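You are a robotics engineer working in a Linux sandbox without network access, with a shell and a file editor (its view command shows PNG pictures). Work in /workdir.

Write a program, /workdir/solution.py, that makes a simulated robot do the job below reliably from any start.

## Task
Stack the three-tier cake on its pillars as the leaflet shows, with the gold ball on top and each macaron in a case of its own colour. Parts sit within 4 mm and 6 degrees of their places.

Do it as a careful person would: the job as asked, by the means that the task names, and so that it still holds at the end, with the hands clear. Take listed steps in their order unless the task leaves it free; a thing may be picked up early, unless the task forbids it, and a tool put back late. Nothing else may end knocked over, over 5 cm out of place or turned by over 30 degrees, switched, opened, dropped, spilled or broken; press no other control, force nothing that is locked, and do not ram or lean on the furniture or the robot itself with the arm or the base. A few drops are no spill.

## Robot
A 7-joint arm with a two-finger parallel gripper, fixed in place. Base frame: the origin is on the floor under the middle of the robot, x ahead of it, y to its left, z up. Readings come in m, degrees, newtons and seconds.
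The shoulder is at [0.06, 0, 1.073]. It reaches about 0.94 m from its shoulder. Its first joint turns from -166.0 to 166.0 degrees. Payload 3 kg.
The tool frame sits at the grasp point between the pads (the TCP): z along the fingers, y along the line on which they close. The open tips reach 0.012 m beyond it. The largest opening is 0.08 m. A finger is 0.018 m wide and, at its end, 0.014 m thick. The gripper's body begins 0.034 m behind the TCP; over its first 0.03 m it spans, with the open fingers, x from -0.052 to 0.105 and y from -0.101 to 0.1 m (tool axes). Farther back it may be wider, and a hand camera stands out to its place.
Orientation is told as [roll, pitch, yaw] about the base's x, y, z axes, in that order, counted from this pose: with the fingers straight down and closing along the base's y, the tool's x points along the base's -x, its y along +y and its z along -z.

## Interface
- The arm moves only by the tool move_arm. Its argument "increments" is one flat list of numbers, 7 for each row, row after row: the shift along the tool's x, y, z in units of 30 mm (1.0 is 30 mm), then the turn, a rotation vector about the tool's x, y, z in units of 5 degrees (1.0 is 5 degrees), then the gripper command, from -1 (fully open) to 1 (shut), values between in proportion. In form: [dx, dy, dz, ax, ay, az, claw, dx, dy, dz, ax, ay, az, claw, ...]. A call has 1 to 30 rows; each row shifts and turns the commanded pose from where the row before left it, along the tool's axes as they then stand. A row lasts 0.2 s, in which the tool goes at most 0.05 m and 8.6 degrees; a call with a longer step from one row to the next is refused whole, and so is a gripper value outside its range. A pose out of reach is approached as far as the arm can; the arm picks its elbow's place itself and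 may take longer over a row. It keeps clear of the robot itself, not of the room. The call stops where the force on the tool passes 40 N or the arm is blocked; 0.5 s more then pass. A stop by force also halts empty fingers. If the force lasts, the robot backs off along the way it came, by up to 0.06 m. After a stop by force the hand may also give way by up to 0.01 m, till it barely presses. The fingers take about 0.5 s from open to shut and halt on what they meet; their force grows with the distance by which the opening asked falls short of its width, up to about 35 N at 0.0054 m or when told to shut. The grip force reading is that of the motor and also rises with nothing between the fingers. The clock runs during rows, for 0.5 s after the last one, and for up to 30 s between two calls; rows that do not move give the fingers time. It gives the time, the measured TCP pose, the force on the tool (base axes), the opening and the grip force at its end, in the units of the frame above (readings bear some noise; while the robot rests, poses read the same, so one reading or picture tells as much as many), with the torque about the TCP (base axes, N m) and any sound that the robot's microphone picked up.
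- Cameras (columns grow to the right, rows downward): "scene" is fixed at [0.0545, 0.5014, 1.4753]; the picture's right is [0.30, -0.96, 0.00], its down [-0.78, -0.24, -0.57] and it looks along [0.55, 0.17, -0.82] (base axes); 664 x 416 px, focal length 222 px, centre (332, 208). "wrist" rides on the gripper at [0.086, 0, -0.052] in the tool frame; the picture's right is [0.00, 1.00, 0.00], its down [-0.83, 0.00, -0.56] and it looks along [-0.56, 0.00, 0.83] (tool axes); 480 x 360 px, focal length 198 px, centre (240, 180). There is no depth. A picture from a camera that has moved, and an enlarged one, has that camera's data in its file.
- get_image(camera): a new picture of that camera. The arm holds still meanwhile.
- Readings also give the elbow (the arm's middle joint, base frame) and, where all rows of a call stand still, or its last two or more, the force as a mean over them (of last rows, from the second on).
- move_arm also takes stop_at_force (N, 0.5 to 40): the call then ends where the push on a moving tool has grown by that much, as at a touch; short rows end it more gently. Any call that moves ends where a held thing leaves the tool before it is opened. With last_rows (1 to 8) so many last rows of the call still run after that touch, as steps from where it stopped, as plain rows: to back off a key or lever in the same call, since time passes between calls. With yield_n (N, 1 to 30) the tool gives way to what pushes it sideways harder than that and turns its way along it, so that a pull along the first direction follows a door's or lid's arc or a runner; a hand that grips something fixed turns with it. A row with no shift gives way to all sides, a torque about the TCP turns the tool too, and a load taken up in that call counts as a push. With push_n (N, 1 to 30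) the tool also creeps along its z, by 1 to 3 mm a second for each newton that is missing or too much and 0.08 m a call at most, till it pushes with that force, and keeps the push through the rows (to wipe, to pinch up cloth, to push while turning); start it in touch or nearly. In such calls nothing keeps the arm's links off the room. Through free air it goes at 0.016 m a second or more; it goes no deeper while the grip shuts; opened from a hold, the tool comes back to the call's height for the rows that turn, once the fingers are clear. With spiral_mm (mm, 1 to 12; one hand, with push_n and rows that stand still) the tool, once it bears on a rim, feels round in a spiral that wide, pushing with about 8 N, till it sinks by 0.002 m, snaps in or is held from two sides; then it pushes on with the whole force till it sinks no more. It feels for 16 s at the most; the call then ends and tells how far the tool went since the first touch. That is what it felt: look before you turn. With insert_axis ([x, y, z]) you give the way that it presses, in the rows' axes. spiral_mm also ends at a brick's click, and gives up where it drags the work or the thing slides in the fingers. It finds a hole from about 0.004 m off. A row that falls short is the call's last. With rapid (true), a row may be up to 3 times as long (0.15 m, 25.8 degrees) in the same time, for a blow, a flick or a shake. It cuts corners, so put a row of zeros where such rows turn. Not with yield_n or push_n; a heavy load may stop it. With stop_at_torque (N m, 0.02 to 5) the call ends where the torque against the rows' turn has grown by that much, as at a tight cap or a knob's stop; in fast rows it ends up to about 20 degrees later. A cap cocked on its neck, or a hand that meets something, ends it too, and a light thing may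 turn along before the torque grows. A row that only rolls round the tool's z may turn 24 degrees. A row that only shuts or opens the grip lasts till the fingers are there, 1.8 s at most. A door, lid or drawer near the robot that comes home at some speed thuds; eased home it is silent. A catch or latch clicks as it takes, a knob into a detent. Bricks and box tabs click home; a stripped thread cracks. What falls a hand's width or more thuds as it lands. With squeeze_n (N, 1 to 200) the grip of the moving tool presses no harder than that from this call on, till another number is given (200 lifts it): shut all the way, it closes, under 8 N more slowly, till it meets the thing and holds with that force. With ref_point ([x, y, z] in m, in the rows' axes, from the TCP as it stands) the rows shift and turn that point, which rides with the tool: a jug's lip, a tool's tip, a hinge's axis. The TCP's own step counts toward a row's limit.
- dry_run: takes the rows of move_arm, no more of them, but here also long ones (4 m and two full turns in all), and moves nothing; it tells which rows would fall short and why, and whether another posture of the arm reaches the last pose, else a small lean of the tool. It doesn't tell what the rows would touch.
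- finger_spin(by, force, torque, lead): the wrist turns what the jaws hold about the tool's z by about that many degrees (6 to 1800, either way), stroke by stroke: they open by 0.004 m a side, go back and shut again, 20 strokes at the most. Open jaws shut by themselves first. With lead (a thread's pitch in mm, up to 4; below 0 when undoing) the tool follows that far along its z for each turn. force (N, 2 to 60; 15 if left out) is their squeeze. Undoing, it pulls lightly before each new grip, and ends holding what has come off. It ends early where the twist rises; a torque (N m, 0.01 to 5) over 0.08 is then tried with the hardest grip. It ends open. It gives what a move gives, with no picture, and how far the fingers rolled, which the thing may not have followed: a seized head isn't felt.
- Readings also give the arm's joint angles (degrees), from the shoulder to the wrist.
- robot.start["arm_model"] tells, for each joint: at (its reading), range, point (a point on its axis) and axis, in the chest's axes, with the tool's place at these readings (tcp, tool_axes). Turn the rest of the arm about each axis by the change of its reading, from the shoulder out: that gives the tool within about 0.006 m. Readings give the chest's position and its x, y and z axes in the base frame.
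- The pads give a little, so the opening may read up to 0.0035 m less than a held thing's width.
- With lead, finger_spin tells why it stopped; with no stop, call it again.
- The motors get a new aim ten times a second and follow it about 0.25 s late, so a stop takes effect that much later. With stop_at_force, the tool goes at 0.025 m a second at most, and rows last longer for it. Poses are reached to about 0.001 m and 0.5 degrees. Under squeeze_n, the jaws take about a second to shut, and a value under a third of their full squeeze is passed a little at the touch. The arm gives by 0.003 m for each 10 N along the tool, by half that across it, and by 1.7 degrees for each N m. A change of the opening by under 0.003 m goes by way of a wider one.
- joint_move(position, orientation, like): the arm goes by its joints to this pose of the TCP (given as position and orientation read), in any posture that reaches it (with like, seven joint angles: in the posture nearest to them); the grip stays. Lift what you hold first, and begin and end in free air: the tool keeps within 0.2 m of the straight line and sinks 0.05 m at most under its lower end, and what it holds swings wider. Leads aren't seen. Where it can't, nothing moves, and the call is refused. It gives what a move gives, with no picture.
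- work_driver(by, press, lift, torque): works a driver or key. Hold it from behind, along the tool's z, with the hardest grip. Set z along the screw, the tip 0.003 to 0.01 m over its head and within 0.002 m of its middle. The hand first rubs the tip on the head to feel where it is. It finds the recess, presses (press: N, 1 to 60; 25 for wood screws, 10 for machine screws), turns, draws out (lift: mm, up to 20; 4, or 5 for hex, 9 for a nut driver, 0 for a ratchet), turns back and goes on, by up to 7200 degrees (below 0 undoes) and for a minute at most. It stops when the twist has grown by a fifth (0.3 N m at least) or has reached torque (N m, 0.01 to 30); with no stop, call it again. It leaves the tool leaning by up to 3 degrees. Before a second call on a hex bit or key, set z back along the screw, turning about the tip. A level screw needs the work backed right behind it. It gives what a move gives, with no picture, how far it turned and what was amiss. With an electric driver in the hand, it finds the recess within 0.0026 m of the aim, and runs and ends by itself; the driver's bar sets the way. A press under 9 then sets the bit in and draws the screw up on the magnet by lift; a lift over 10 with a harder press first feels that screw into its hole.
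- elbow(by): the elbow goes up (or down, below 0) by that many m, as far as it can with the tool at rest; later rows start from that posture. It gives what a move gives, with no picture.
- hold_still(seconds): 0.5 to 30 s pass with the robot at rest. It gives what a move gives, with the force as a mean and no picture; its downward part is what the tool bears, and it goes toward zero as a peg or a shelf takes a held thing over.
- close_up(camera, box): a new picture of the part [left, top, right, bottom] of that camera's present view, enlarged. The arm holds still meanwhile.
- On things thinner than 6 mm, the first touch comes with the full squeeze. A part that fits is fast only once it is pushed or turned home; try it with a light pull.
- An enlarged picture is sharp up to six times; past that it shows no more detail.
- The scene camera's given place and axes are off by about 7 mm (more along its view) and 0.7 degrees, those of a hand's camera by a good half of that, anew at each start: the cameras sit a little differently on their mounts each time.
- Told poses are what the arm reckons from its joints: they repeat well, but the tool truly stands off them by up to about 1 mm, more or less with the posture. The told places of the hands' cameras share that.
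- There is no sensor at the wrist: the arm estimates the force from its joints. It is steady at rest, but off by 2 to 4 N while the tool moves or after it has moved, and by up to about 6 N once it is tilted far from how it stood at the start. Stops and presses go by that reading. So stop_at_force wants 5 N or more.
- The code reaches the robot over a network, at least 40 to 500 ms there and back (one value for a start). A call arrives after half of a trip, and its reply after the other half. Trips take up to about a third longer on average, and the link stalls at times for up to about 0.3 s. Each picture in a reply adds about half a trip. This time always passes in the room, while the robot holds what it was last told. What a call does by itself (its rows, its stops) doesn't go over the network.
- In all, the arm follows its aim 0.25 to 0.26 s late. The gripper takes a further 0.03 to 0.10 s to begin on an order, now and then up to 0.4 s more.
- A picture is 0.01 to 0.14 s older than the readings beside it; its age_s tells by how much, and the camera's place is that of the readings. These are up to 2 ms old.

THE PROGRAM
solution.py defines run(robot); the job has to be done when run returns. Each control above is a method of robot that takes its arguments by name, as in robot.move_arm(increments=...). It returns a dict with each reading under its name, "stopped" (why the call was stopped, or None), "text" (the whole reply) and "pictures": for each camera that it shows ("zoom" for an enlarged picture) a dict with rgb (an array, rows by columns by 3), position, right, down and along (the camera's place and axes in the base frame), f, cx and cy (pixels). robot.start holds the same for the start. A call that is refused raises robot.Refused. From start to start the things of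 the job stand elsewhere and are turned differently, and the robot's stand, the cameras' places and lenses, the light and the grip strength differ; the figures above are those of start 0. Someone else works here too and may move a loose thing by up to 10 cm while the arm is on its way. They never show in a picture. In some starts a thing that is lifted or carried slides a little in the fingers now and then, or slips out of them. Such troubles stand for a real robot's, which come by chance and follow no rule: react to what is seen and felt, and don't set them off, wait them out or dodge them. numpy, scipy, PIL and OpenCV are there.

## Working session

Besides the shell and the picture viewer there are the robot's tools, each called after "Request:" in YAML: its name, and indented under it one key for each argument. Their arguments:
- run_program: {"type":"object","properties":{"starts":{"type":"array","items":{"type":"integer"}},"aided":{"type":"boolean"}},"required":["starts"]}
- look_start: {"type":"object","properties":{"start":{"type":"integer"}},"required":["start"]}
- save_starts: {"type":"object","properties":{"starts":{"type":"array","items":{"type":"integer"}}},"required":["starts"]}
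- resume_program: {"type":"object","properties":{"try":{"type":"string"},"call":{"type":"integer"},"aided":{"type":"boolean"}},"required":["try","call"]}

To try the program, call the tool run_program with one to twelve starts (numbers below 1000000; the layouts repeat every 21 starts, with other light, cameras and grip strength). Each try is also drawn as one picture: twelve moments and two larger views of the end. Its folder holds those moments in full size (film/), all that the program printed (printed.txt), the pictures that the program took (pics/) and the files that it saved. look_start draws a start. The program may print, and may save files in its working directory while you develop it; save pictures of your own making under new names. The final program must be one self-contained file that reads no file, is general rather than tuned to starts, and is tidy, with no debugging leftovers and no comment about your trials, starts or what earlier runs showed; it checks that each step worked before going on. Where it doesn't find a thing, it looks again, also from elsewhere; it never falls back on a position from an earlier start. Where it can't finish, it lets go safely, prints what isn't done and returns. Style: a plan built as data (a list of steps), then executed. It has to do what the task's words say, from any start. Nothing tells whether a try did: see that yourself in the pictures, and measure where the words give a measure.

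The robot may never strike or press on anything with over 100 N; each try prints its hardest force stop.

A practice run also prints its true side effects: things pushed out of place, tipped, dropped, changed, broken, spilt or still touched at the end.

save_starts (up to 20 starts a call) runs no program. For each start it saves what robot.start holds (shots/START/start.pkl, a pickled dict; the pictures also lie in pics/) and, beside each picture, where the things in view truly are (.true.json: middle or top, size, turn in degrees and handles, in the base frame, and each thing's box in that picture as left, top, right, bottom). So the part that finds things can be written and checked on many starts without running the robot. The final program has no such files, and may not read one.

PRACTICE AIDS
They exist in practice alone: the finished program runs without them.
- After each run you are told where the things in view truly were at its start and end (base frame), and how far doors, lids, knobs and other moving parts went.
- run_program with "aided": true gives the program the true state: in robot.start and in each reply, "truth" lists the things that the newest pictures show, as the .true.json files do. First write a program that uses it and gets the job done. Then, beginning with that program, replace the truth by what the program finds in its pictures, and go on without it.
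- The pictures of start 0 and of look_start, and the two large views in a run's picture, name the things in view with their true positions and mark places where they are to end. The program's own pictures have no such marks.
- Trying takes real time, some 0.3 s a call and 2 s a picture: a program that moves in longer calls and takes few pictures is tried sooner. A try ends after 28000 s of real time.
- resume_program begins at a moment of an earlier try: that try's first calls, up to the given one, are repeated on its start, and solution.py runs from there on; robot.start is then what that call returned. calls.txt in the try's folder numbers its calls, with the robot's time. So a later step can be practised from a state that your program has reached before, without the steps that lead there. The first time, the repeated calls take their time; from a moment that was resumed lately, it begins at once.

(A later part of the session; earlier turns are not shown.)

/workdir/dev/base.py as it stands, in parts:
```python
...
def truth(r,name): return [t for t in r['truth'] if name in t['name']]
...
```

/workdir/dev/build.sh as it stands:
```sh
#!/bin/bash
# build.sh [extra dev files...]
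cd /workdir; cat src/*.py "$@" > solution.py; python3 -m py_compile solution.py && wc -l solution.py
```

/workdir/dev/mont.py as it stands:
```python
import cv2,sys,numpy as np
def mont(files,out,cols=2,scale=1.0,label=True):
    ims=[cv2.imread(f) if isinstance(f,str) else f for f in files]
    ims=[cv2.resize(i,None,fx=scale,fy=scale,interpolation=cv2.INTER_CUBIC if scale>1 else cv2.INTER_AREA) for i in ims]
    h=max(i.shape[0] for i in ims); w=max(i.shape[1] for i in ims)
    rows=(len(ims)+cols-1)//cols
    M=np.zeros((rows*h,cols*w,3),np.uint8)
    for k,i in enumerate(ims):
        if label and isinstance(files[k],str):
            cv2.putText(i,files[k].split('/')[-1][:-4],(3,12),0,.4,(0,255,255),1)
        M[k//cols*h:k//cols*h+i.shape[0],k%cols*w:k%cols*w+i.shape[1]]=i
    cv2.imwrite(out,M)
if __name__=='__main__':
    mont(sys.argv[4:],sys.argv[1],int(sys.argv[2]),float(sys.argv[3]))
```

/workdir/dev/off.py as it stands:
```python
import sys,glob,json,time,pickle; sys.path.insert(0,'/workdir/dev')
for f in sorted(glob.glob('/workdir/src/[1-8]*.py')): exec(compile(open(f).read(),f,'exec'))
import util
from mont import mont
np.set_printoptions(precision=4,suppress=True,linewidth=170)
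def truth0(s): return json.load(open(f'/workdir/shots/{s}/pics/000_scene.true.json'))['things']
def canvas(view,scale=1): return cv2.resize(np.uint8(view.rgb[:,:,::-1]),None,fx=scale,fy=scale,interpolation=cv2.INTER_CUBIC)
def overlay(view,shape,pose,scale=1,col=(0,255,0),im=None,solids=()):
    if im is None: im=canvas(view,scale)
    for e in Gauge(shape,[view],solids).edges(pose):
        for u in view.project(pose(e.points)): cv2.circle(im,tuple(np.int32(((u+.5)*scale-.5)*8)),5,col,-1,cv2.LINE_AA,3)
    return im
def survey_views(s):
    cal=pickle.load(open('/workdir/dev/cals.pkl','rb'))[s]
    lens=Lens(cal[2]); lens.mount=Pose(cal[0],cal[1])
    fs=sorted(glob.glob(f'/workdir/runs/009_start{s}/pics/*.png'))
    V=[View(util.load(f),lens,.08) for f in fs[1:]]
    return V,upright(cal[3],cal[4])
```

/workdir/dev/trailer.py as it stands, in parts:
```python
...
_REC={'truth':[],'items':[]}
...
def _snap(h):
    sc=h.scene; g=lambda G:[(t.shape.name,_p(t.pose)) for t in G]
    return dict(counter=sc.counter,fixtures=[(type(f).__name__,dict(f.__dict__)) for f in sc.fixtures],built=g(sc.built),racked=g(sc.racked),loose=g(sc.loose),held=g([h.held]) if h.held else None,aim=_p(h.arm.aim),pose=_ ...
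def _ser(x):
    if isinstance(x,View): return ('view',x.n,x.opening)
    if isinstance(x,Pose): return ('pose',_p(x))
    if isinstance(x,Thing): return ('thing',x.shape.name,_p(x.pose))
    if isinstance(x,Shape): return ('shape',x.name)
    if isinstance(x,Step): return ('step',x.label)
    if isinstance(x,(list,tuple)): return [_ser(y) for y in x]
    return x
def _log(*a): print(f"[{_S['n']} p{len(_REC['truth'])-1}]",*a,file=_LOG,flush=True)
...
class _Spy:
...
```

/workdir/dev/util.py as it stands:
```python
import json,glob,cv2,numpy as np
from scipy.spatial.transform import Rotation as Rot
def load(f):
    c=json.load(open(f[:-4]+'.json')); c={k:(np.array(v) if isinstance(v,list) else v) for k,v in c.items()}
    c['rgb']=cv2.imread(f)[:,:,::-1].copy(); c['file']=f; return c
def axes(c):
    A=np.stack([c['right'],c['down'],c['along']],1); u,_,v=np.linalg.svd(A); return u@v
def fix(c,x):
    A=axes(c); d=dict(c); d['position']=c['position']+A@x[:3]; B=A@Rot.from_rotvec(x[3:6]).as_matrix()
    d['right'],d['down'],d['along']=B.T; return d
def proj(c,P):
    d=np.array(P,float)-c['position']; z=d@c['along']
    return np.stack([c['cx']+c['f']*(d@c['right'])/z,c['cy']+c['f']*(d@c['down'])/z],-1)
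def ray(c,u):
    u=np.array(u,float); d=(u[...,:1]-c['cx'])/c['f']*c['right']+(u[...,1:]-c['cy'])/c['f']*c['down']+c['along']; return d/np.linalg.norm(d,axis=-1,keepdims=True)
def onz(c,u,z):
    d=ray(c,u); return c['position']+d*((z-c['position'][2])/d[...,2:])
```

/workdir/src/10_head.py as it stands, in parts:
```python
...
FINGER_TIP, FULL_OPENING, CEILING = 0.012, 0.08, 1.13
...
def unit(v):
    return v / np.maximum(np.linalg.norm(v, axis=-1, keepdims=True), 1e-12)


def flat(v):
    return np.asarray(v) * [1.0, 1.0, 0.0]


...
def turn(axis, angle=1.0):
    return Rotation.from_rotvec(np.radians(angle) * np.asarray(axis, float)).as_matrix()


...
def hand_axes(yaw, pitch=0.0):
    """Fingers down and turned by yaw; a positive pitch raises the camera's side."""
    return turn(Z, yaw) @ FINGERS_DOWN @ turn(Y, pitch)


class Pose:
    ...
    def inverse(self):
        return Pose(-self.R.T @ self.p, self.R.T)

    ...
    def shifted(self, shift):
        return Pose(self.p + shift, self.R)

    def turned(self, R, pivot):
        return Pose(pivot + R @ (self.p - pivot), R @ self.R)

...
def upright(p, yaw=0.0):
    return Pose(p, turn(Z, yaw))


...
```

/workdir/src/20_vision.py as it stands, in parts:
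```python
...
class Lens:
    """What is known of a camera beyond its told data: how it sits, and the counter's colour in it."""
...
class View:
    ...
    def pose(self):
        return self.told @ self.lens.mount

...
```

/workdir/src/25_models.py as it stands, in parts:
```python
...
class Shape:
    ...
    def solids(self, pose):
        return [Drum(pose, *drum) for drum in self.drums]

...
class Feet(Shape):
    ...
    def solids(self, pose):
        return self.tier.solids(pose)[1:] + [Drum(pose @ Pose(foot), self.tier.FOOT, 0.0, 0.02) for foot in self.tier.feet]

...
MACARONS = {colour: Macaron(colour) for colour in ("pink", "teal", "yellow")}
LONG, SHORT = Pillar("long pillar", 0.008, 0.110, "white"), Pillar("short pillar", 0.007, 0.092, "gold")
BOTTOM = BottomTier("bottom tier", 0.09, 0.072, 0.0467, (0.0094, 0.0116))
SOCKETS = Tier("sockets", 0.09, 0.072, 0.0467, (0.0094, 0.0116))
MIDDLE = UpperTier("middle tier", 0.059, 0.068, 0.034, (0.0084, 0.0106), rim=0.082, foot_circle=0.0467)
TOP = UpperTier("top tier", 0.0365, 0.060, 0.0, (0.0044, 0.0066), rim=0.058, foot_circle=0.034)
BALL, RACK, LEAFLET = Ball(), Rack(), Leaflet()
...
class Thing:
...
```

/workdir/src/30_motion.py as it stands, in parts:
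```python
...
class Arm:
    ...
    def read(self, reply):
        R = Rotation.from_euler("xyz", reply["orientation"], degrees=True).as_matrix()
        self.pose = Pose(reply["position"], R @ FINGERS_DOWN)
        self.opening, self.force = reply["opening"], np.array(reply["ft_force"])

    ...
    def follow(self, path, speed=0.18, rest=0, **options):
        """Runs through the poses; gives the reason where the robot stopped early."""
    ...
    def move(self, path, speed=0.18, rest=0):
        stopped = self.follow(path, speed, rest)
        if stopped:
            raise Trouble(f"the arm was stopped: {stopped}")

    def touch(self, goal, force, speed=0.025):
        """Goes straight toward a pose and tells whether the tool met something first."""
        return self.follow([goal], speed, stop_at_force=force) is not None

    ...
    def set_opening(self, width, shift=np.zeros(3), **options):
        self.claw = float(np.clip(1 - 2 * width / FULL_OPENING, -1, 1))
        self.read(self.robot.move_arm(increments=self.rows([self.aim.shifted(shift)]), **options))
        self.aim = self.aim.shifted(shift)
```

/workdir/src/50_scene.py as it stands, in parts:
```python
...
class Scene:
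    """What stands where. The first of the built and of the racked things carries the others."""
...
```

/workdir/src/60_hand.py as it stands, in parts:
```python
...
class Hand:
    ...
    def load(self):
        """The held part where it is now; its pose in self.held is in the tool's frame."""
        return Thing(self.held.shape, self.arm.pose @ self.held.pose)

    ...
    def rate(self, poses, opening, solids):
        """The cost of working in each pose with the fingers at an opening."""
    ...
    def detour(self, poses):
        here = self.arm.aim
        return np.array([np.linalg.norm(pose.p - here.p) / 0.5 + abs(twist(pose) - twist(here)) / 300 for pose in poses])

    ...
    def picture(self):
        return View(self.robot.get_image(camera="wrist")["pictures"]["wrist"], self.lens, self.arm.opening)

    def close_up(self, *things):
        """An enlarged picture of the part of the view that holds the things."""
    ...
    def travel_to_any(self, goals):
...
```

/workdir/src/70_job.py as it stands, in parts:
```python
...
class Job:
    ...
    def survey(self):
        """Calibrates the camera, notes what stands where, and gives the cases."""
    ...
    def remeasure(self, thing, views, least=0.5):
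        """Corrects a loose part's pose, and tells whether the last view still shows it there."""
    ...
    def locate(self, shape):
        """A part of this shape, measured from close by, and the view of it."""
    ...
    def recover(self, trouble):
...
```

```bash
cd /workdir; for s in 3 5 8; do echo "--- $s"; sed -n '/== middle/,$p' runs/012_start$s/log.txt | cut -c1-200 | head -22; done
```

```text
--- 3
[314 p84] == middle tier onto the long pillars
[318 p86] remeasure middle tier True [0.85, 0.85] err [ 0.4  0.3 -1.6] tilt 0.0/0 dyaw -0.3 (0.3)
[318 p86] choose_grip 6 [423.7 608.2 769.9] r 0.71 twist 62 lean 18 (0.1)
[322 p87] remeasure middle tier True [0.77, 0.68] err [ 0.4  0.3 -1.2] tilt 0.2/0 dyaw -0.4 (0.5)
[328 p89]    glaze [-1.5, 0.97]
[328 p89] measure_held [0.85, 0.71] open 6.8 in hand [ 1.8 80.3 11.9] axis [ 3.7 10. ] err [ 1.2 -0.3  7.7] tilt 8.6/2 dyaw -1.4 (0.4)
[331 p90]    glaze [-0.5, 0.95]
[331 p90] measure_held [0.71, 0.61] open 6.8 in hand [ 1.7 79.6  9.7] axis [ 4.6 10.1] err [1.5 0.2 8.9] tilt 1.1/6 dyaw -0.7 (0.4)
[332 p91] track 0.94 moved [-0.4  0.3 -1.1] -0.4 (0.1)
[334 p91]    stopped: stopped in row 10: the force on the tool changed by as much as was asked; the commanded pose now lies on the r [1.0, 0.4, -1.0]
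[334 p91] lower False off [-0.5  0.5 14. ] F [ 1.   0.4 -1. ] hand [556.6 392.1 888.2] r 0.63 twist 97 lean 12 (0.0)
[336 p92]    glaze [-0.5, 0.93]
[336 p92] measure_held [0.61, 0.58] open 6.8 in hand [ 1.9 79.1  8.9] axis [ 5.6 10.4] err [ 1.   0.9 10.2] tilt 1.8/8 dyaw -1.5 (0.5)
[337 p93] track 0.96 moved [-0.3  0.4 -1.3] -0.4 (0.2)
[339 p93]    stopped: stopped in row 8: the force on the tool changed by as much as was asked; the commanded pose now lies on the ro [0.1, -0.7, -3.5]
[339 p93] lower False off [-0.6  0.4 16.4] F [ 0.1 -0.7 -3.5] hand [555.1 391.5 891.1] r 0.63 twist 97 lean 12 (0.0)
[341 p94]    glaze [-0.5, 0.88]
[341 p94] measure_held [0.55, 0.55] open 6.8 in hand [ 1.9 78.6  6.8] axis [ 6.3 10.3] err [ 2.6  1.8 12.2] tilt 0.9/8 dyaw -1.5 (0.4)
[342 p95] track 0.94 moved [-0.2  0.2 -1.2] -0.4 (0.2)
[344 p95]    stopped: stopped in row 7: the force on the tool changed by as much as was asked; the commanded pose now lies on the ro [0.3, 2.7, -1.8]
[344 p95] lower False off [-0.7  0.2 18.5] F [ 0.3  2.7 -1.8] hand [554.7 390.8 890.8] r 0.63 twist 97 lean 12 (0.0)
[345 p95] TROUBLE Trouble it doesn't go into its seat
--- 5
[332 p93] == middle tier onto the long pillars
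[336 p95] remeasure middle tier True [0.87, 0.87] err [0.3 0.2 0.3] tilt 0.1/0 dyaw 0.7 (0.3)
[336 p95] choose_grip 6 [216.5 686.9 772. ] r 0.70 twist -11 lean 18 (0.1)
[340 p96] remeasure middle tier True [0.84, 0.83] err [0.3 0.2 0.5] tilt 0.2/0 dyaw 0.6 (0.5)
[345 p97]    stopped: stopped in row 8: the held thing left the tool; the commanded pose is now the measured one [-1.2, -0.5, -0.3]
[345 p97] TROUBLE Slipped it slipped from the fingers
[348 p97] == middle tier onto the long pillars
[355 p100] remeasure middle tier True [0.91, 0.92] err [0.5 0.3 0.4] tilt 0.2/0 dyaw 0.7 (0.3)
[355 p100] choose_grip 6 [198.9 696.8 771.9] r 0.71 twist -10 lean 18 (0.1)
[359 p101] remeasure middle tier True [0.85, 0.81] err [0.5 0.4 0.3] tilt 0.1/0 dyaw 0.7 (0.5)
[364 p102]    stopped: stopped in row 8: the held thing left the tool; the commanded pose is now the measured one [-0.8, 0.5, 1.2]
[364 p102] TROUBLE Slipped it slipped from the fingers
[367 p102] == middle tier onto the long pillars
[374 p105] remeasure middle tier True [0.9, 0.91] err [1.  1.  0.3] tilt 0.2/0 dyaw 0.0 (0.3)
[374 p105] choose_grip 6 [202.2 716.3 771.8] r 0.73 twist -4 lean 18 (0.1)
[378 p106] remeasure middle tier True [0.82, 0.78] err [1.  1.1 0.2] tilt 0.1/0 dyaw 0.1 (0.4)
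[383 p107]    stopped: stopped in row 8: the held thing left the tool; the commanded pose is now the measured one [-0.6, -1.1, 0.3]
[383 p107] TROUBLE Slipped it slipped from the fingers
[386 p107] end real 769 cpu 73
--- 8
[315 p86] == middle tier onto the long pillars
[319 p88] remeasure middle tier True [0.85, 0.85] err [1.1 0.1 0.7] tilt 0.3/0 dyaw 0.8 (0.3)
[319 p88] choose_grip 6 [223.9 716.6 772.6] r 0.74 twist -3 lean 18 (0.1)
[323 p89] remeasure middle tier True [0.71, 0.69] err [ 1.  -0.   0.4] tilt 0.2/0 dyaw 0.7 (0.5)
[328 p90]    stopped: stopped in row 8: the held thing left the tool; the commanded pose is now the measured one [1.0, 1.4, -1.9]
[328 p90] TROUBLE Slipped it slipped from the fingers
[331 p90] == middle tier onto the long pillars
[338 p93] remeasure middle tier True [0.89, 0.88] err [ 0.7 -0.1  0.5] tilt 0.3/0 dyaw 0.9 (0.3)
[338 p93] choose_grip 6 [ 58.  752.4 771.8] r 0.75 twist -5 lean 18 (0.1)
[342 p94] remeasure middle tier True [0.83, 0.83] err [0.7 0.  0.7] tilt 0.4/0 dyaw 0.8 (0.5)
[344 p94]    stopped: stopped in row 10: the force on the tool changed by as much as was asked; the commanded pose now lies on the r [1.3, 0.3, -0.9]
[344 p94] TROUBLE Trouble the fingers met something on the way down
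[347 p94] == middle tier onto the long pillars
[351 p96] remeasure middle tier True [0.87, 0.88] err [1.4 0.3 0.4] tilt 0.3/0 dyaw 0.7 (0.3)
[351 p96] choose_grip 6 [ 62.7 752.1 771.7] r 0.75 twist -5 lean 18 (0.1)
[355 p97] remeasure middle tier True [0.75, 0.8] err [1.4 0.5 0.6] tilt 0.6/0 dyaw 0.5 (0.5)
[357 p97]    stopped: stopped in row 10: the force on the tool changed by as much as was asked; the commanded pose now lies on the r [0.3, 0.1, -1.7]
[357 p97] TROUBLE Trouble the fingers met something on the way down
[360 p97] end real 715 cpu 66
```

View /workdir/runs/012_start3/film.png

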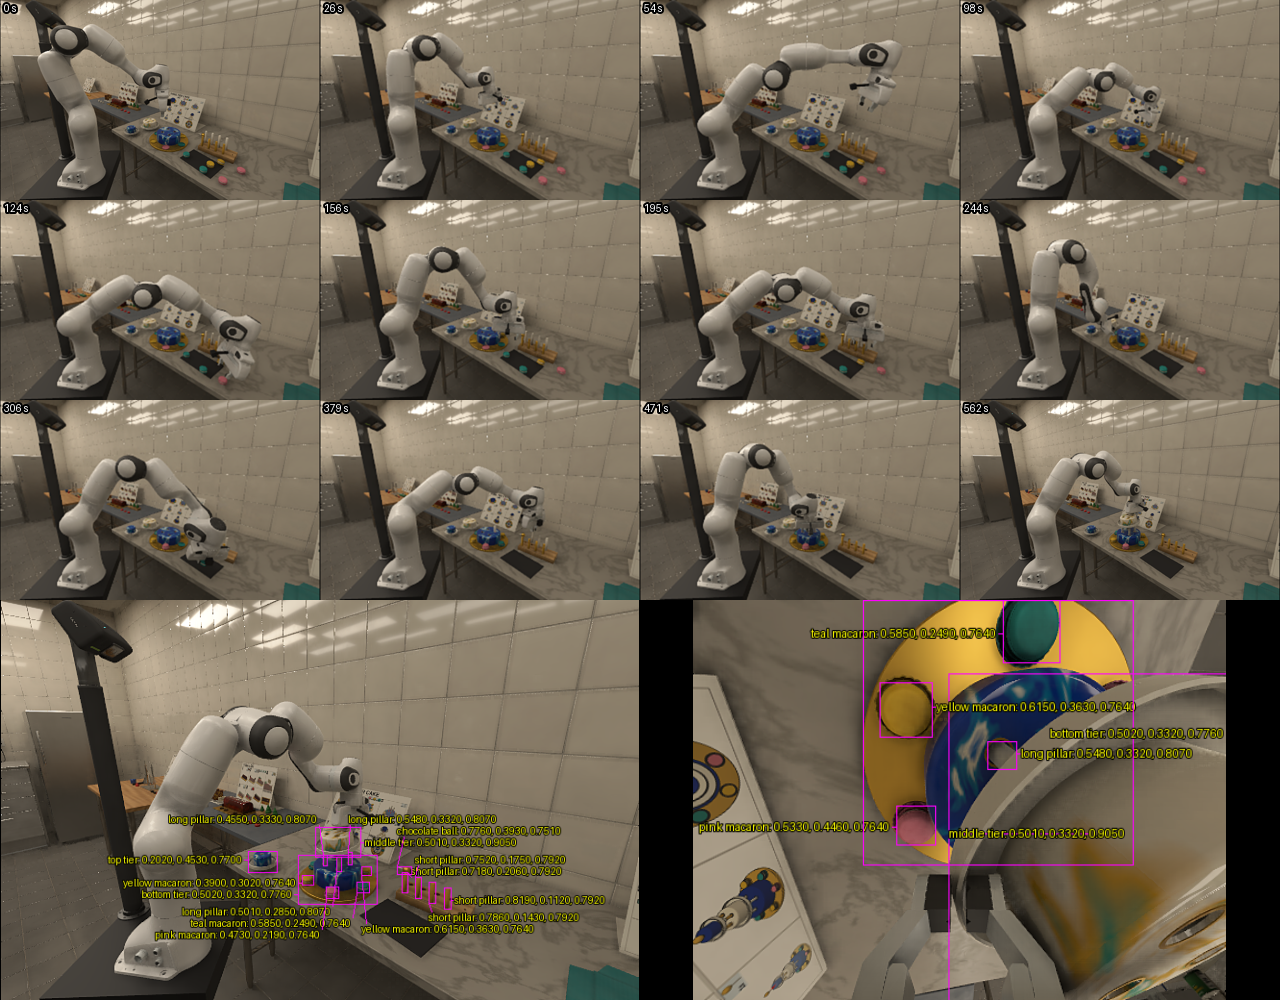

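```bash
cd /workdir; cat >> dev/off.py <<'E'

SHAPES={s.name:s for s in [*MACARONS.values(),LONG,SHORT,BOTTOM,SOCKETS,MIDDLE,TOP,BALL,RACK]}
class Rec:
    def __init__(s,d):
        s.d=d; r=pickle.load(open(d+'/rec.pkl','rb')); s.items=r['items']; s.truth=r['truth']; s.start=r.get('start')
        s.files=[f for f in sorted(glob.glob(d+'/pics/*.png'),key=lambda f:int(f.split('/')[-1].split('_')[0])) if not f.split('/')[-1].startswith('000')]
    def lens(s,snap):
        l=Lens(snap['white']); l.mount=Pose(*snap['mount']); return l
    def view(s,n,snap,opening=None): return View(util.load(s.files[n]),s.lens(snap),snap['opening'] if opening is None else opening)
    def un(s,x,snap):
        if isinstance(x,list): return [s.un(y,snap) for y in x]
        if isinstance(x,tuple):
            if x[0]=='view': return s.view(x[1],snap,x[2])
            if x[0]=='pose': return Pose(*x[1])
            if x[0]=='thing': return Thing(SHAPES[x[1]],Pose(*x[2]))
            if x[0]=='shape': return SHAPES[x[1]]
        return x
    def scene(s,snap):
        sc=Scene.__new__(Scene); sc.counter=snap['counter']; sc.fixtures=[]
        for k,d in snap['fixtures']:
            f=globals()[k].__new__(globals()[k]); f.__dict__.update(d); sc.fixtures.append(f)
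        for g in ('built','racked','loose'): setattr(sc,g,[Thing(SHAPES[n],Pose(*p)) for n,p in snap[g]])
        return sc
    def true(s,n,shape,near):
        T=[t for t in s.truth[n] if t['name']==shape.name.replace('gold ','chocolate ')]
        return min(T,key=lambda t:np.linalg.norm(np.array(t['centre'])-near)) if T else None
def sheet(ims,cols,out='/tmp/m.png',scale=1):
    ims=[cv2.resize(i,None,fx=scale,fy=scale,interpolation=cv2.INTER_AREA) for i in ims]
    while len(ims)%cols: ims.append(ims[0]*0)
    cv2.imwrite(out,np.vstack([np.hstack(ims[i:i+cols]) for i in range(0,len(ims),cols)]))
E
python3 - <<'E'
exec(open('/workdir/dev/off.py').read())
ims=[]
for s,ns in ((5,(96,97,102)),(3,(87,88,89)),(8,(89,90,94))):
    r=Rec(f'runs/012_start{s}'); print(len(r.files),len(r.truth))
    ims+=[cv2.imread(r.files[n]) for n in ns]
sheet(ims,3)
E
ls runs; for d in runs/00[4-8]*; do echo "== $d"; head -c 700 $d/printed.txt; done
```

```text
108 108
108 108
98 98
002_start3
003_start3
004_start0
005_start0
006_start0
006_start3
007_start3
008_start0
009_start0
009_start1
009_start2
009_start3
009_start4
009_start5
009_start6
009_start7
009_start8
009_start9
010_start3
011_start0
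011_start5
012_start0
012_start1
012_start2
012_start3
012_start4
012_start5
012_start6
012_start7
012_start8
012_start9
== runs/004_start0
grip 0.02 0.0203 0.0 [0.1, -0.5, 0.2] None
grip 0.08 0.08 0.1 [0.1, -0.2, -0.2] None
go [0.35 0.3  1.05] err mm [-1.   0.2  0.1] deg 0.14 None F [1.0, 2.8, 0.4] T [-0.17, -0.05, 0.1] op 0.08 0.1 q [23.9, -22.8, 21.3, 144.2, 9.4, 57.6, -6.6] t 5.8
go [0.3342 0.512  0.992 ] err mm [ 0.8 -0.1  0.2] deg 0.1 None F [1.7, 1.8, 0.2] T [0.1, 0.0, 0.02] op 0.08 0.1 q [37.4, 32.9, 30.9, 86.1, -12.1, 95.4, 10.4] t 7.6
go [0.1364 0.7837 0.912 ] err mm [  84.2 -117.2   33.5] deg 8.65 None F [2.6, 0.1, 0.2] T [0.1, 0.22, 0.05] op 0.08 0.0 q [69.1, 70.6, 26.8, 24.0, -20.4, 117.5, 9.5] t 9.9
go [0.028  0.6095 0.912 ] err mm [0.6 0.2 0. ] deg 0.26 None F [2.0, 2.8, -2.1] T [-0.1, -0.03, -0.03] op 0.08 0.0 q == runs/005_start0
dict_keys(['stopped', 'text', 'taken', 'truth', 'pictures'])
taken
{'stopped': None, 'text': 'would fall short: row 1 (row 1: the arm is stretched; short by 0.233 m and 0.0 degrees; no clear posture reaches the last pose from here)', 'would fall short': 'row 1 (row 1: the arm is stretched; short by 0.233 m and 0.0 degrees; no clear posture reaches the last pose from here)', 'truth': [{'name': 'middle tier', 'centre': [0.128, 0.736, 0.774], 'size': [0.164, 0.164, 0.068], 'yaw': -84.0, 'tilt': 0, 'foot_top_z': [0.74, 0.808]}, {'name': 'top tier', 'centre': [0.028, 0.561, 0.77], 'size': [0.116, 0.116, 0.06], 'yaw': -46.0, 'tilt': 0, 'foot_top_z': [0.74, 0.8]}, {'name': 'long pillar', 'centre': == runs/006_start0
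time_s: 5.5
position: [0.4512, 0.3003, 0.9991]
orientation: [0.1, -0.1, -45.5]
ft_force: [0.4, 1.2, 0.7]
ft_torque: [-0.03, -0.19, 0.14]
opening: 0.08
grip_force: 0.0
joint angles: [16.6, -4.4, 20.8, 134.8, 1.9, 49.2, 81.6]
elbow: [0.1019, 0.043, 1.3941]
joints allow a turn about the tool's z of: [40.0, -290.0]
chest position: [0.0001, -0.0, 1.073]
chest axes: [[1.0, 0.0, -0.0001], [0.0, 1.0, 0.0], [0.0001, 0.0, 1.0]]
grip 0.08 0.08 0.0 [0.8, 2.4, 1.6] None
grip 0.04 0.0402 0.0 [0.2, 1.6, 1.8] None
grip 0.0 0.0 27.3 [0.3, 1.7, 2.0] None
grip 0.08 0.08 0.0 [0.3, 1.9, 1.6] None
[0.4496, -0.2486, 1.2998] [-0.4, 0.1, -8.3]
[0.4508, -0.2503, 1.3] [0.0, -0.1, 82.2]
[0.4491, -0.2497, 1.3006] [-70.0== runs/006_start3
time_s: 5.5
position: [0.4498, 0.2999, 1.0008]
orientation: [0.0, -0.1, -45.2]
ft_force: [-0.7, 0.0, 2.1]
ft_torque: [0.17, -0.12, 0.18]
opening: 0.08
grip_force: 0.0
joint angles: [32.2, -4.4, 5.4, 134.9, 0.4, 49.4, 82.5]
elbow: [0.1049, 0.037, 1.3939]
joints allow a turn about the tool's z of: [30.0, -290.0]
chest position: [-0.0002, -0.0001, 1.073]
chest axes: [[1.0, 0.0, 0.0], [0.0, 1.0, 0.0001], [0.0, -0.0001, 1.0]]
grip 0.08 0.08 0.1 [0.3, 0.9, -0.1] None
grip 0.04 0.04 0.1 [-0.3, 0.7, 0.2] None
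grip 0.0 0.0 35.1 [-0.2, 0.4, -0.2] None
grip 0.08 0.08 0.1 [-0.6, 0.2, -0.3] None
[0.45, -0.2496, 1.3004] [0.0, 0.1, -8.1]
[0.45, -0.2494, 1.2999] [0.0, 0.0, 82.2]
[0.4506, -0.2487, 1.3002] [-== runs/007_start3
grip 0.014 0.0143 0.1 [-0.6, 0.5, 0.6] None
go [0.4453 0.1926 0.98  ] err mm [-0.1 -0.1  0.2] deg 0.1 None F [-0.7, 1.1, 1.7] T [-0.04, -0.09, 0.2] op 0.0143 0.1 q [26.1, -12.5, 0.4, 147.3, 0.2, 45.2, 26.5] t 2.4
go [0.142  0.4636 0.9208] err mm [-0.3  0.3 -0.5] deg 0.28 None F [-0.9, -0.3, 0.5] T [0.24, 0.03, 0.05] op 0.0143 0.0 q [49.5, 3.3, 35.3, 139.8, -32.5, 44.2, 29.7] t 5.4
go [0.1353 0.4648 0.7916] err mm [-0.3  0.8  1. ] deg 0.14 None F [2.0, 0.4, 0.3] T [-0.11, 0.4, -0.02] op 0.0143 0.0 q [55.3, 24.7, 27.1, 135.5, -57.7, 37.7, 51.8] t 6.9
    [1.7, 1.1, 0.0] [-0.08, 0.31, 0.01] 0.0143 [([0.202, 0.453, 0.77], -130.0, 0)]
go [0.142  0.4636 0.7708] err mm [-0.  -0.5 -0.5] deg 0.1 None== runs/008_start0
go [0.4493, 0.2509, 0.9999] [-0.1, 0.0, -0.1] [-1.2, -0.7, -0.7] 0.08 None 2.3
hold [0.4495, 0.2504, 1.0] [0.0, 0.0, -0.1] [0.6, 0.1, -0.4] 0.08 None 3.9
zero [0.4495, 0.2504, 0.9999] [0.0, 0.0, -0.1] [0.5, -0.1, 0.0] 0.08 None 4.7
zero [0.4495, 0.2504, 0.9999] [0.0, 0.0, -0.1] [0.7, 0.0, 0.1] 0.08 None 5.4
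y+.5 [0.4495, 0.2504, 0.9999] [0.0, 0.0, -0.1] [0.9, 0.5, 0.2] 0.08 None 6.2
y+.5 [0.4491, 0.2514, 1.0] [0.0, 0.0, -0.1] [0.7, 0.3, -0.9] 0.08 None 7.0
y+.5 [0.4498, 0.2515, 0.9998] [0.0, 0.0, -0.1] [0.2, 0.7, 0.8] 0.08 None 7.7
y+.5 [0.4496, 0.2515, 1.0] [0.0, 0.0, -0.1] [-0.1, 0.6, 1.1] 0.08 None 8.5
y+30 [0.4495, 0.2826, 1.0003] [-0.1, 0.0, -0.1] [-0.7, 1.4, 2.3] 0.08 None 9.2
y-30 [0.
```

View /tmp/m.png

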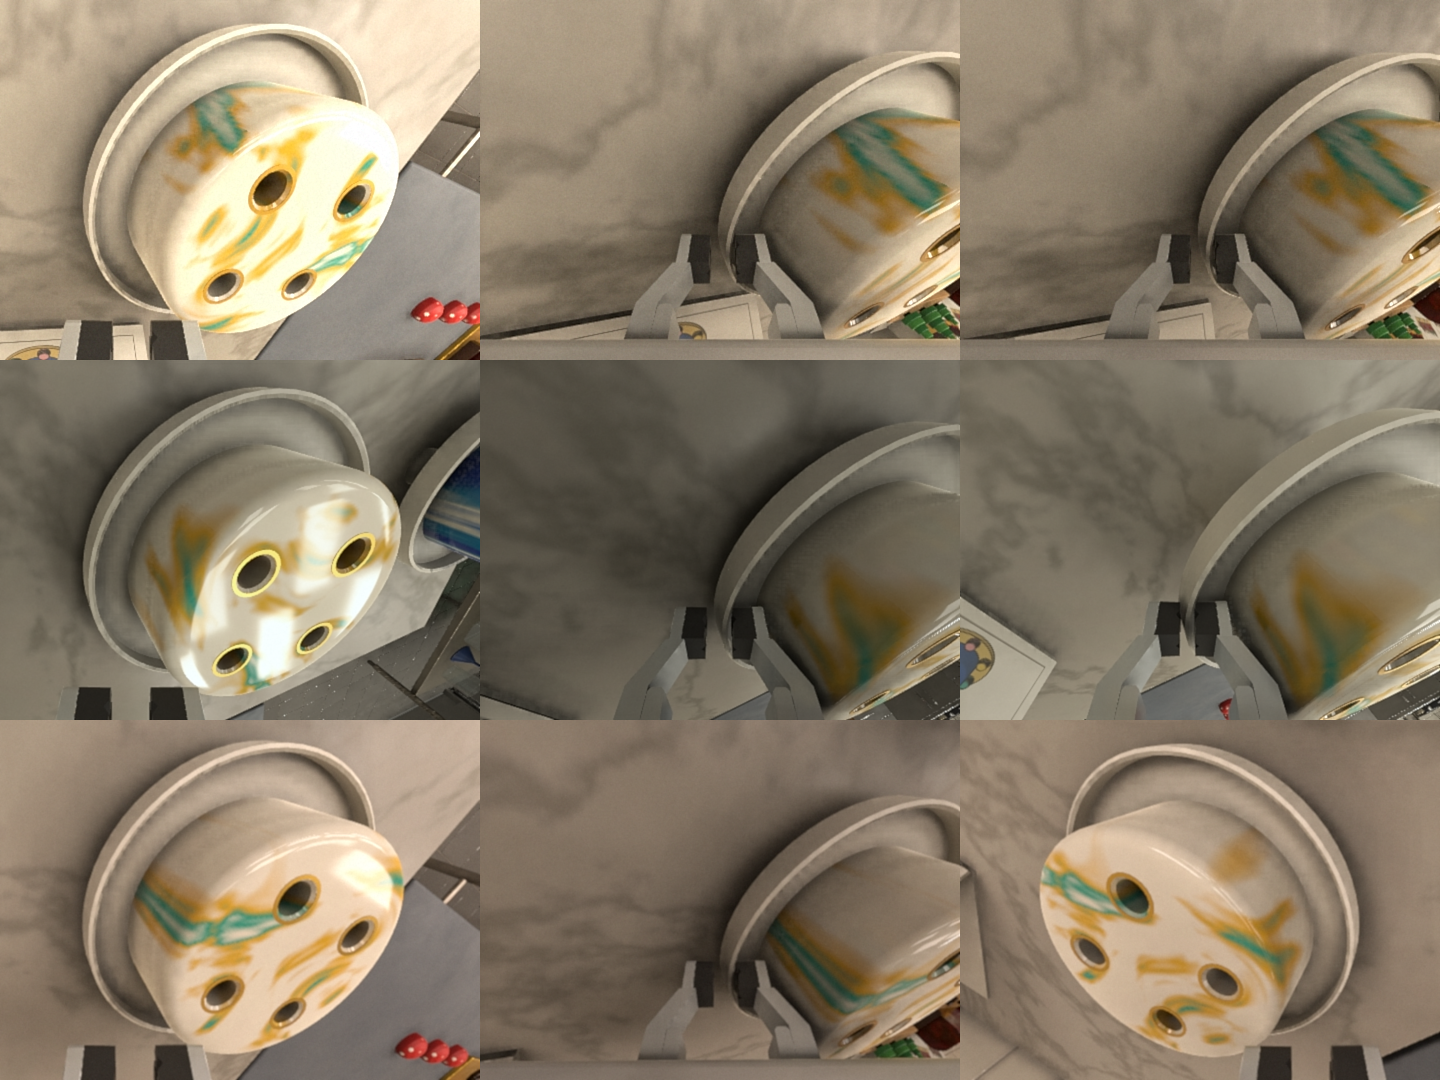

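```bash
cd /workdir; cat > /tmp/explore.py <<'E'

def run(robot):
    robot=_Spy(robot)
    job=Job(robot); job.survey(); sc=job.scene; h=job.hand; arm=job.arm
    def tr(shape):
        t=[t for t in _S['now'] if t['name']==shape.name]
        return (t[0]['centre'],t[0]['yaw'],t[0]['tilt']) if t else None
    def shot(tag,thing):
        v=h.picture(); _REC['items'].append(dict(name=tag,args=_ser([v,thing]),before=_snap(h)))
        r=_S['last']; _log(tag,'open',round(arm.opening*1e3,1),'grip',r.get('grip_force'),'F',r.get('ft_force'),'T',r.get('ft_torque'),tr(thing.shape))
    for shape,lean,depth in ((MIDDLE,18,.012),(MIDDLE,22,.012),(MIDDLE,26,.012),(MIDDLE,14,.012),(MIDDLE,22,.0105),(TOP,14,.0105),(TOP,18,.0105)):
        try:
            _log('==',shape.name,lean,depth)
            thing,view=job.locate(shape)
            th=np.radians(lean); L=depth/np.cos(th); w=.003/np.cos(th)+L*np.tan(th)+.0005
            def g(side):
                axes=turn(X,-lean)@hand_axes(side); A=np.array([0,shape.rim-.0035,shape.RIM_TOP])
                return Pose(A+w/2*np.cross(axes[:,2],-X)+(L-FINGER_TIP)*axes[:,2],axes)
            hands=[thing.pose@upright(np.zeros(3),y)@g(s) for y in range(0,360,15) for s in (0,180)]
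            c=h.rate(hands,w+.003,sc.solids(thing))+.3*h.detour(hands)
            hover=h.travel_to_any([hands[k].shifted(.07*Z) for k in np.argsort(c)[:5]])
            grip=thing.pose.inverse@hover.shifted(-.07*Z)
            arm.set_opening(w+.004,squeeze_n=200)
            job.remeasure(thing,[view,h.close_up(thing)],.4)
            goal=thing.pose@grip; out=unit(flat(goal.p-thing.pose.p))
            arm.move([goal.shifted(.07*Z+.003*out),goal.shifted(.016*Z+.003*out)],.08)
            st=arm.touch(goal,9.,.012); arm.move([arm.aim],rest=2)
            _log('touch',st,'off',(arm.pose.p-goal.p)*1e3,'w',round(w*1e3,1))
            shot('open',thing)
            arm.set_opening(0.); shot('shut',thing)
            base=arm.aim
            st=arm.follow([base.shifted(.03*Z)],.04,rest=2); shot('lifted',thing)
            if not st:
                robot.hold_still(seconds=15); arm.read(_S['last']); shot('held',thing)
                arm.follow([base.shifted(.03*Z).turned(turn(Z,15),thing.pose.p),base.shifted(.03*Z)],.1,rest=2); shot('moved',thing)
                arm.touch(base,12.); shot('down',thing)
            arm.set_opening(0.,squeeze_n=3); shot('loose',thing)
            arm.set_opening(w+.004); shot('let go',thing)
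            arm.move([arm.aim.shifted(.016*Z+.003*out),arm.aim.shifted(.07*Z+.003*out)],.05); shot('away',thing)
            arm.set_opening(.08)
        except Trouble as e:
            _log('TROUBLE',e); job.recover(e)
    _pk.dump(_REC,open('rec.pkl','wb'))
E
dev/build.sh dev/trailer.py /tmp/explore.py
```

```text
1687 solution.py
```

Request:
run_program:
  starts: [0,3,5]
  aided: true

```text
start 0: the program ran to its end; ended at 383 s after 246 calls; force stops 0; side effects: none; picture: runs/013_start0/film.png
truly, at the start (base frame, m): middle tier middle [0.128, 0.736, 0.774], turned -84.0 degrees; top tier middle [0.028, 0.561, 0.77], turned -46.0 degrees; long pillar middle [0.562, 0.398, 0.801], turned 130.0 degrees; long pillar middle [0.592, 0.363, 0.801], turned 130.0 degrees; long pillar middle [0.621, 0.327, 0.801], turned 130.0 degrees; long pillar middle [0.65, 0.292, 0.801], turned 130.0 degrees; short pillar middle [0.521, 0.363, 0.792], turned 130.0 degrees; short pillar middle [0.55, 0.328, 0.792], turned 130.0 degrees; short pillar middle [0.58, 0.293, 0.792], turned 130.0 degrees; short pillar middle [0.609, 0.257, 0.792], turned 130.0 degrees; chocolate ball middle [0.614, 0.144, 0.754], turned -108.0 degrees; teal macaron middle [0.689, 0.448, 0.752], turned 0.0 degrees; yellow macaron middle [0.441, 0.227, 0.757], turned -146.0 degrees; pink macaron middle [0.554, -0.008, 0.752], turned -42.0 degrees; teal macaron middle [0.458, 0.058, 0.752], turned -159.0 degrees; yellow macaron middle [0.77, 0.293, 0.752], turned -140.0 degrees
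truly, at the end (base frame, m): middle tier middle [0.121, 0.749, 0.774], turned -92.0 degrees; top tier middle [0.032, 0.564, 0.77], turned -41.0 degrees; long pillar middle [0.562, 0.398, 0.801], turned 130.0 degrees; long pillar middle [0.592, 0.363, 0.801], turned 130.0 degrees; long pillar middle [0.621, 0.327, 0.801], turned 130.0 degrees; long pillar middle [0.65, 0.292, 0.801], turned 130.0 degrees; short pillar middle [0.521, 0.363, 0.792], turned 130.0 degrees; short pillar middle [0.55, 0.328, 0.792], turned 130.0 degrees; short pillar middle [0.58, 0.293, 0.792], turned 130.0 degrees; short pillar middle [0.609, 0.257, 0.792], turned 130.0 degrees; chocolate ball middle [0.614, 0.144, 0.754], turned -108.0 degrees; teal macaron middle [0.689, 0.448, 0.752], turned 0.0 degrees; yellow macaron middle [0.441, 0.227, 0.757], turned -146.0 degrees; pink macaron middle [0.554, -0.008, 0.752], turned -42.0 degrees; teal macaron middle [0.458, 0.058, 0.752], turned -159.0 degrees; yellow macaron middle [0.77, 0.293, 0.752], turned -140.0 degrees

start 3: the program ran to its end; ended at 413 s after 246 calls; force stops 0; side effects: tc top is still touched; picture: runs/013_start3/film.png
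truly, at the start (base frame, m): middle tier middle [0.351, 0.565, 0.774], turned -59.0 degrees; top tier middle [0.202, 0.453, 0.77], turned -130.0 degrees; long pillar middle [0.755, 0.245, 0.801], turned 137.0 degrees; long pillar middle [0.789, 0.214, 0.801], turned 137.0 degrees; long pillar middle [0.822, 0.183, 0.801], turned 137.0 degrees; long pillar middle [0.856, 0.152, 0.801], turned 137.0 degrees; short pillar middle [0.718, 0.206, 0.792], turned 137.0 degrees; short pillar middle [0.752, 0.175, 0.792], turned 137.0 degrees; short pillar middle [0.786, 0.143, 0.792], turned 137.0 degrees; short pillar middle [0.819, 0.112, 0.792], turned 137.0 degrees; chocolate ball middle [0.776, 0.393, 0.751], turned 27.0 degrees; teal macaron middle [0.595, 0.13, 0.757], turned -176.0 degrees; yellow macaron middle [0.782, 0.056, 0.756], turned 50.0 degrees; pink macaron middle [0.734, -0.074, 0.752], turned 120.0 degrees; teal macaron middle [0.659, -0.002, 0.757], turned -162.0 degrees; yellow macaron middle [0.713, 0.038, 0.757], turned 127.0 degrees
truly, at the end (base frame, m): middle tier middle [0.357, 0.554, 0.774], turned -63.0 degrees; top tier middle [0.219, 0.427, 0.847], turned -127.0 degrees; long pillar middle [0.755, 0.245, 0.801], turned 137.0 degrees; long pillar middle [0.789, 0.214, 0.801], turned 137.0 degrees; long pillar middle [0.822, 0.183, 0.801], turned 137.0 degrees; long pillar middle [0.856, 0.152, 0.801], turned 137.0 degrees; short pillar middle [0.718, 0.206, 0.792], turned 137.0 degrees; short pillar middle [0.752, 0.175, 0.792], turned 137.0 degrees; short pillar middle [0.786, 0.143, 0.792], turned 137.0 degrees; short pillar middle [0.819, 0.112, 0.792], turned 137.0 degrees; chocolate ball middle [0.776, 0.393, 0.751], turned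 27.0 degrees; teal macaron middle [0.595, 0.13, 0.757], turned -176.0 degrees; yellow macaron middle [0.782, 0.056, 0.756], turned 50.0 degrees; pink macaron middle [0.734, -0.074, 0.752], turned 120.0 degrees; teal macaron middle [0.659, -0.002, 0.757], turned -162.0 degrees; yellow macaron middle [0.713, 0.038, 0.757], turned 127.0 degrees

start 5: the program ran to its end; ended at 376 s after 229 calls; force stops 1, the hardest at 55 N; side effects: tc top is still touched; picture: runs/013_start5/film.png
truly, at the start (base frame, m): middle tier middle [0.139, 0.72, 0.774], turned -39.0 degrees; top tier middle [0.006, 0.588, 0.77], turned 12.0 degrees; long pillar middle [0.569, 0.374, 0.801], turned 135.0 degrees; long pillar middle [0.602, 0.342, 0.801], turned 135.0 degrees; long pillar middle [0.634, 0.309, 0.801], turned 135.0 degrees; long pillar middle [0.667, 0.276, 0.801], turned 135.0 degrees; short pillar middle [0.531, 0.336, 0.792], turned 135.0 degrees; short pillar middle [0.564, 0.303, 0.792], turned 135.0 degrees; short pillar middle [0.596, 0.271, 0.792], turned 135.0 degrees; short pillar middle [0.629, 0.238, 0.792], turned 135.0 degrees; chocolate ball middle [0.582, 0.224, 0.751], turned 10.0 degrees; teal macaron middle [0.75, 0.399, 0.752], turned 50.0 degrees; yellow macaron middle [0.36, 0.214, 0.755], turned 143.0 degrees; pink macaron middle [0.741, 0.165, 0.752], turned 39.0 degrees; teal macaron middle [0.437, 0.272, 0.757], turned 97.0 degrees; yellow macaron middle [0.803, 0.346, 0.752], turned -111.0 degrees
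truly, at the end (base frame, m): middle tier middle [0.181, 0.669, 0.774], turned -38.0 degrees; top tier middle [0.041, 0.589, 0.84], turned 11.0 degrees; long pillar middle [0.569, 0.374, 0.801], turned 135.0 degrees; long pillar middle [0.602, 0.342, 0.801], turned 135.0 degrees; long pillar middle [0.634, 0.309, 0.801], turned 135.0 degrees; long pillar middle [0.667, 0.276, 0.801], turned 135.0 degrees; short pillar middle [0.531, 0.336, 0.792], turned 135.0 degrees; short pillar middle [0.564, 0.303, 0.792], turned 135.0 degrees; short pillar middle [0.596, 0.271, 0.792], turned 135.0 degrees; short pillar middle [0.629, 0.238, 0.792], turned 135.0 degrees; chocolate ball middle [0.582, 0.224, 0.751], turned 10.0 degrees; teal macaron middle [0.75, 0.399, 0.752], turned 50.0 degrees; yellow macaron middle [0.36, 0.214, 0.755], turned 143.0 degrees; pink macaron middle [0.741, 0.165, 0.752], turned 39.0 degrees; teal macaron middle [0.437, 0.272, 0.757], turned 97.0 degrees; yellow macaron middle [0.803, 0.346, 0.752], turned -111.0 degrees
```

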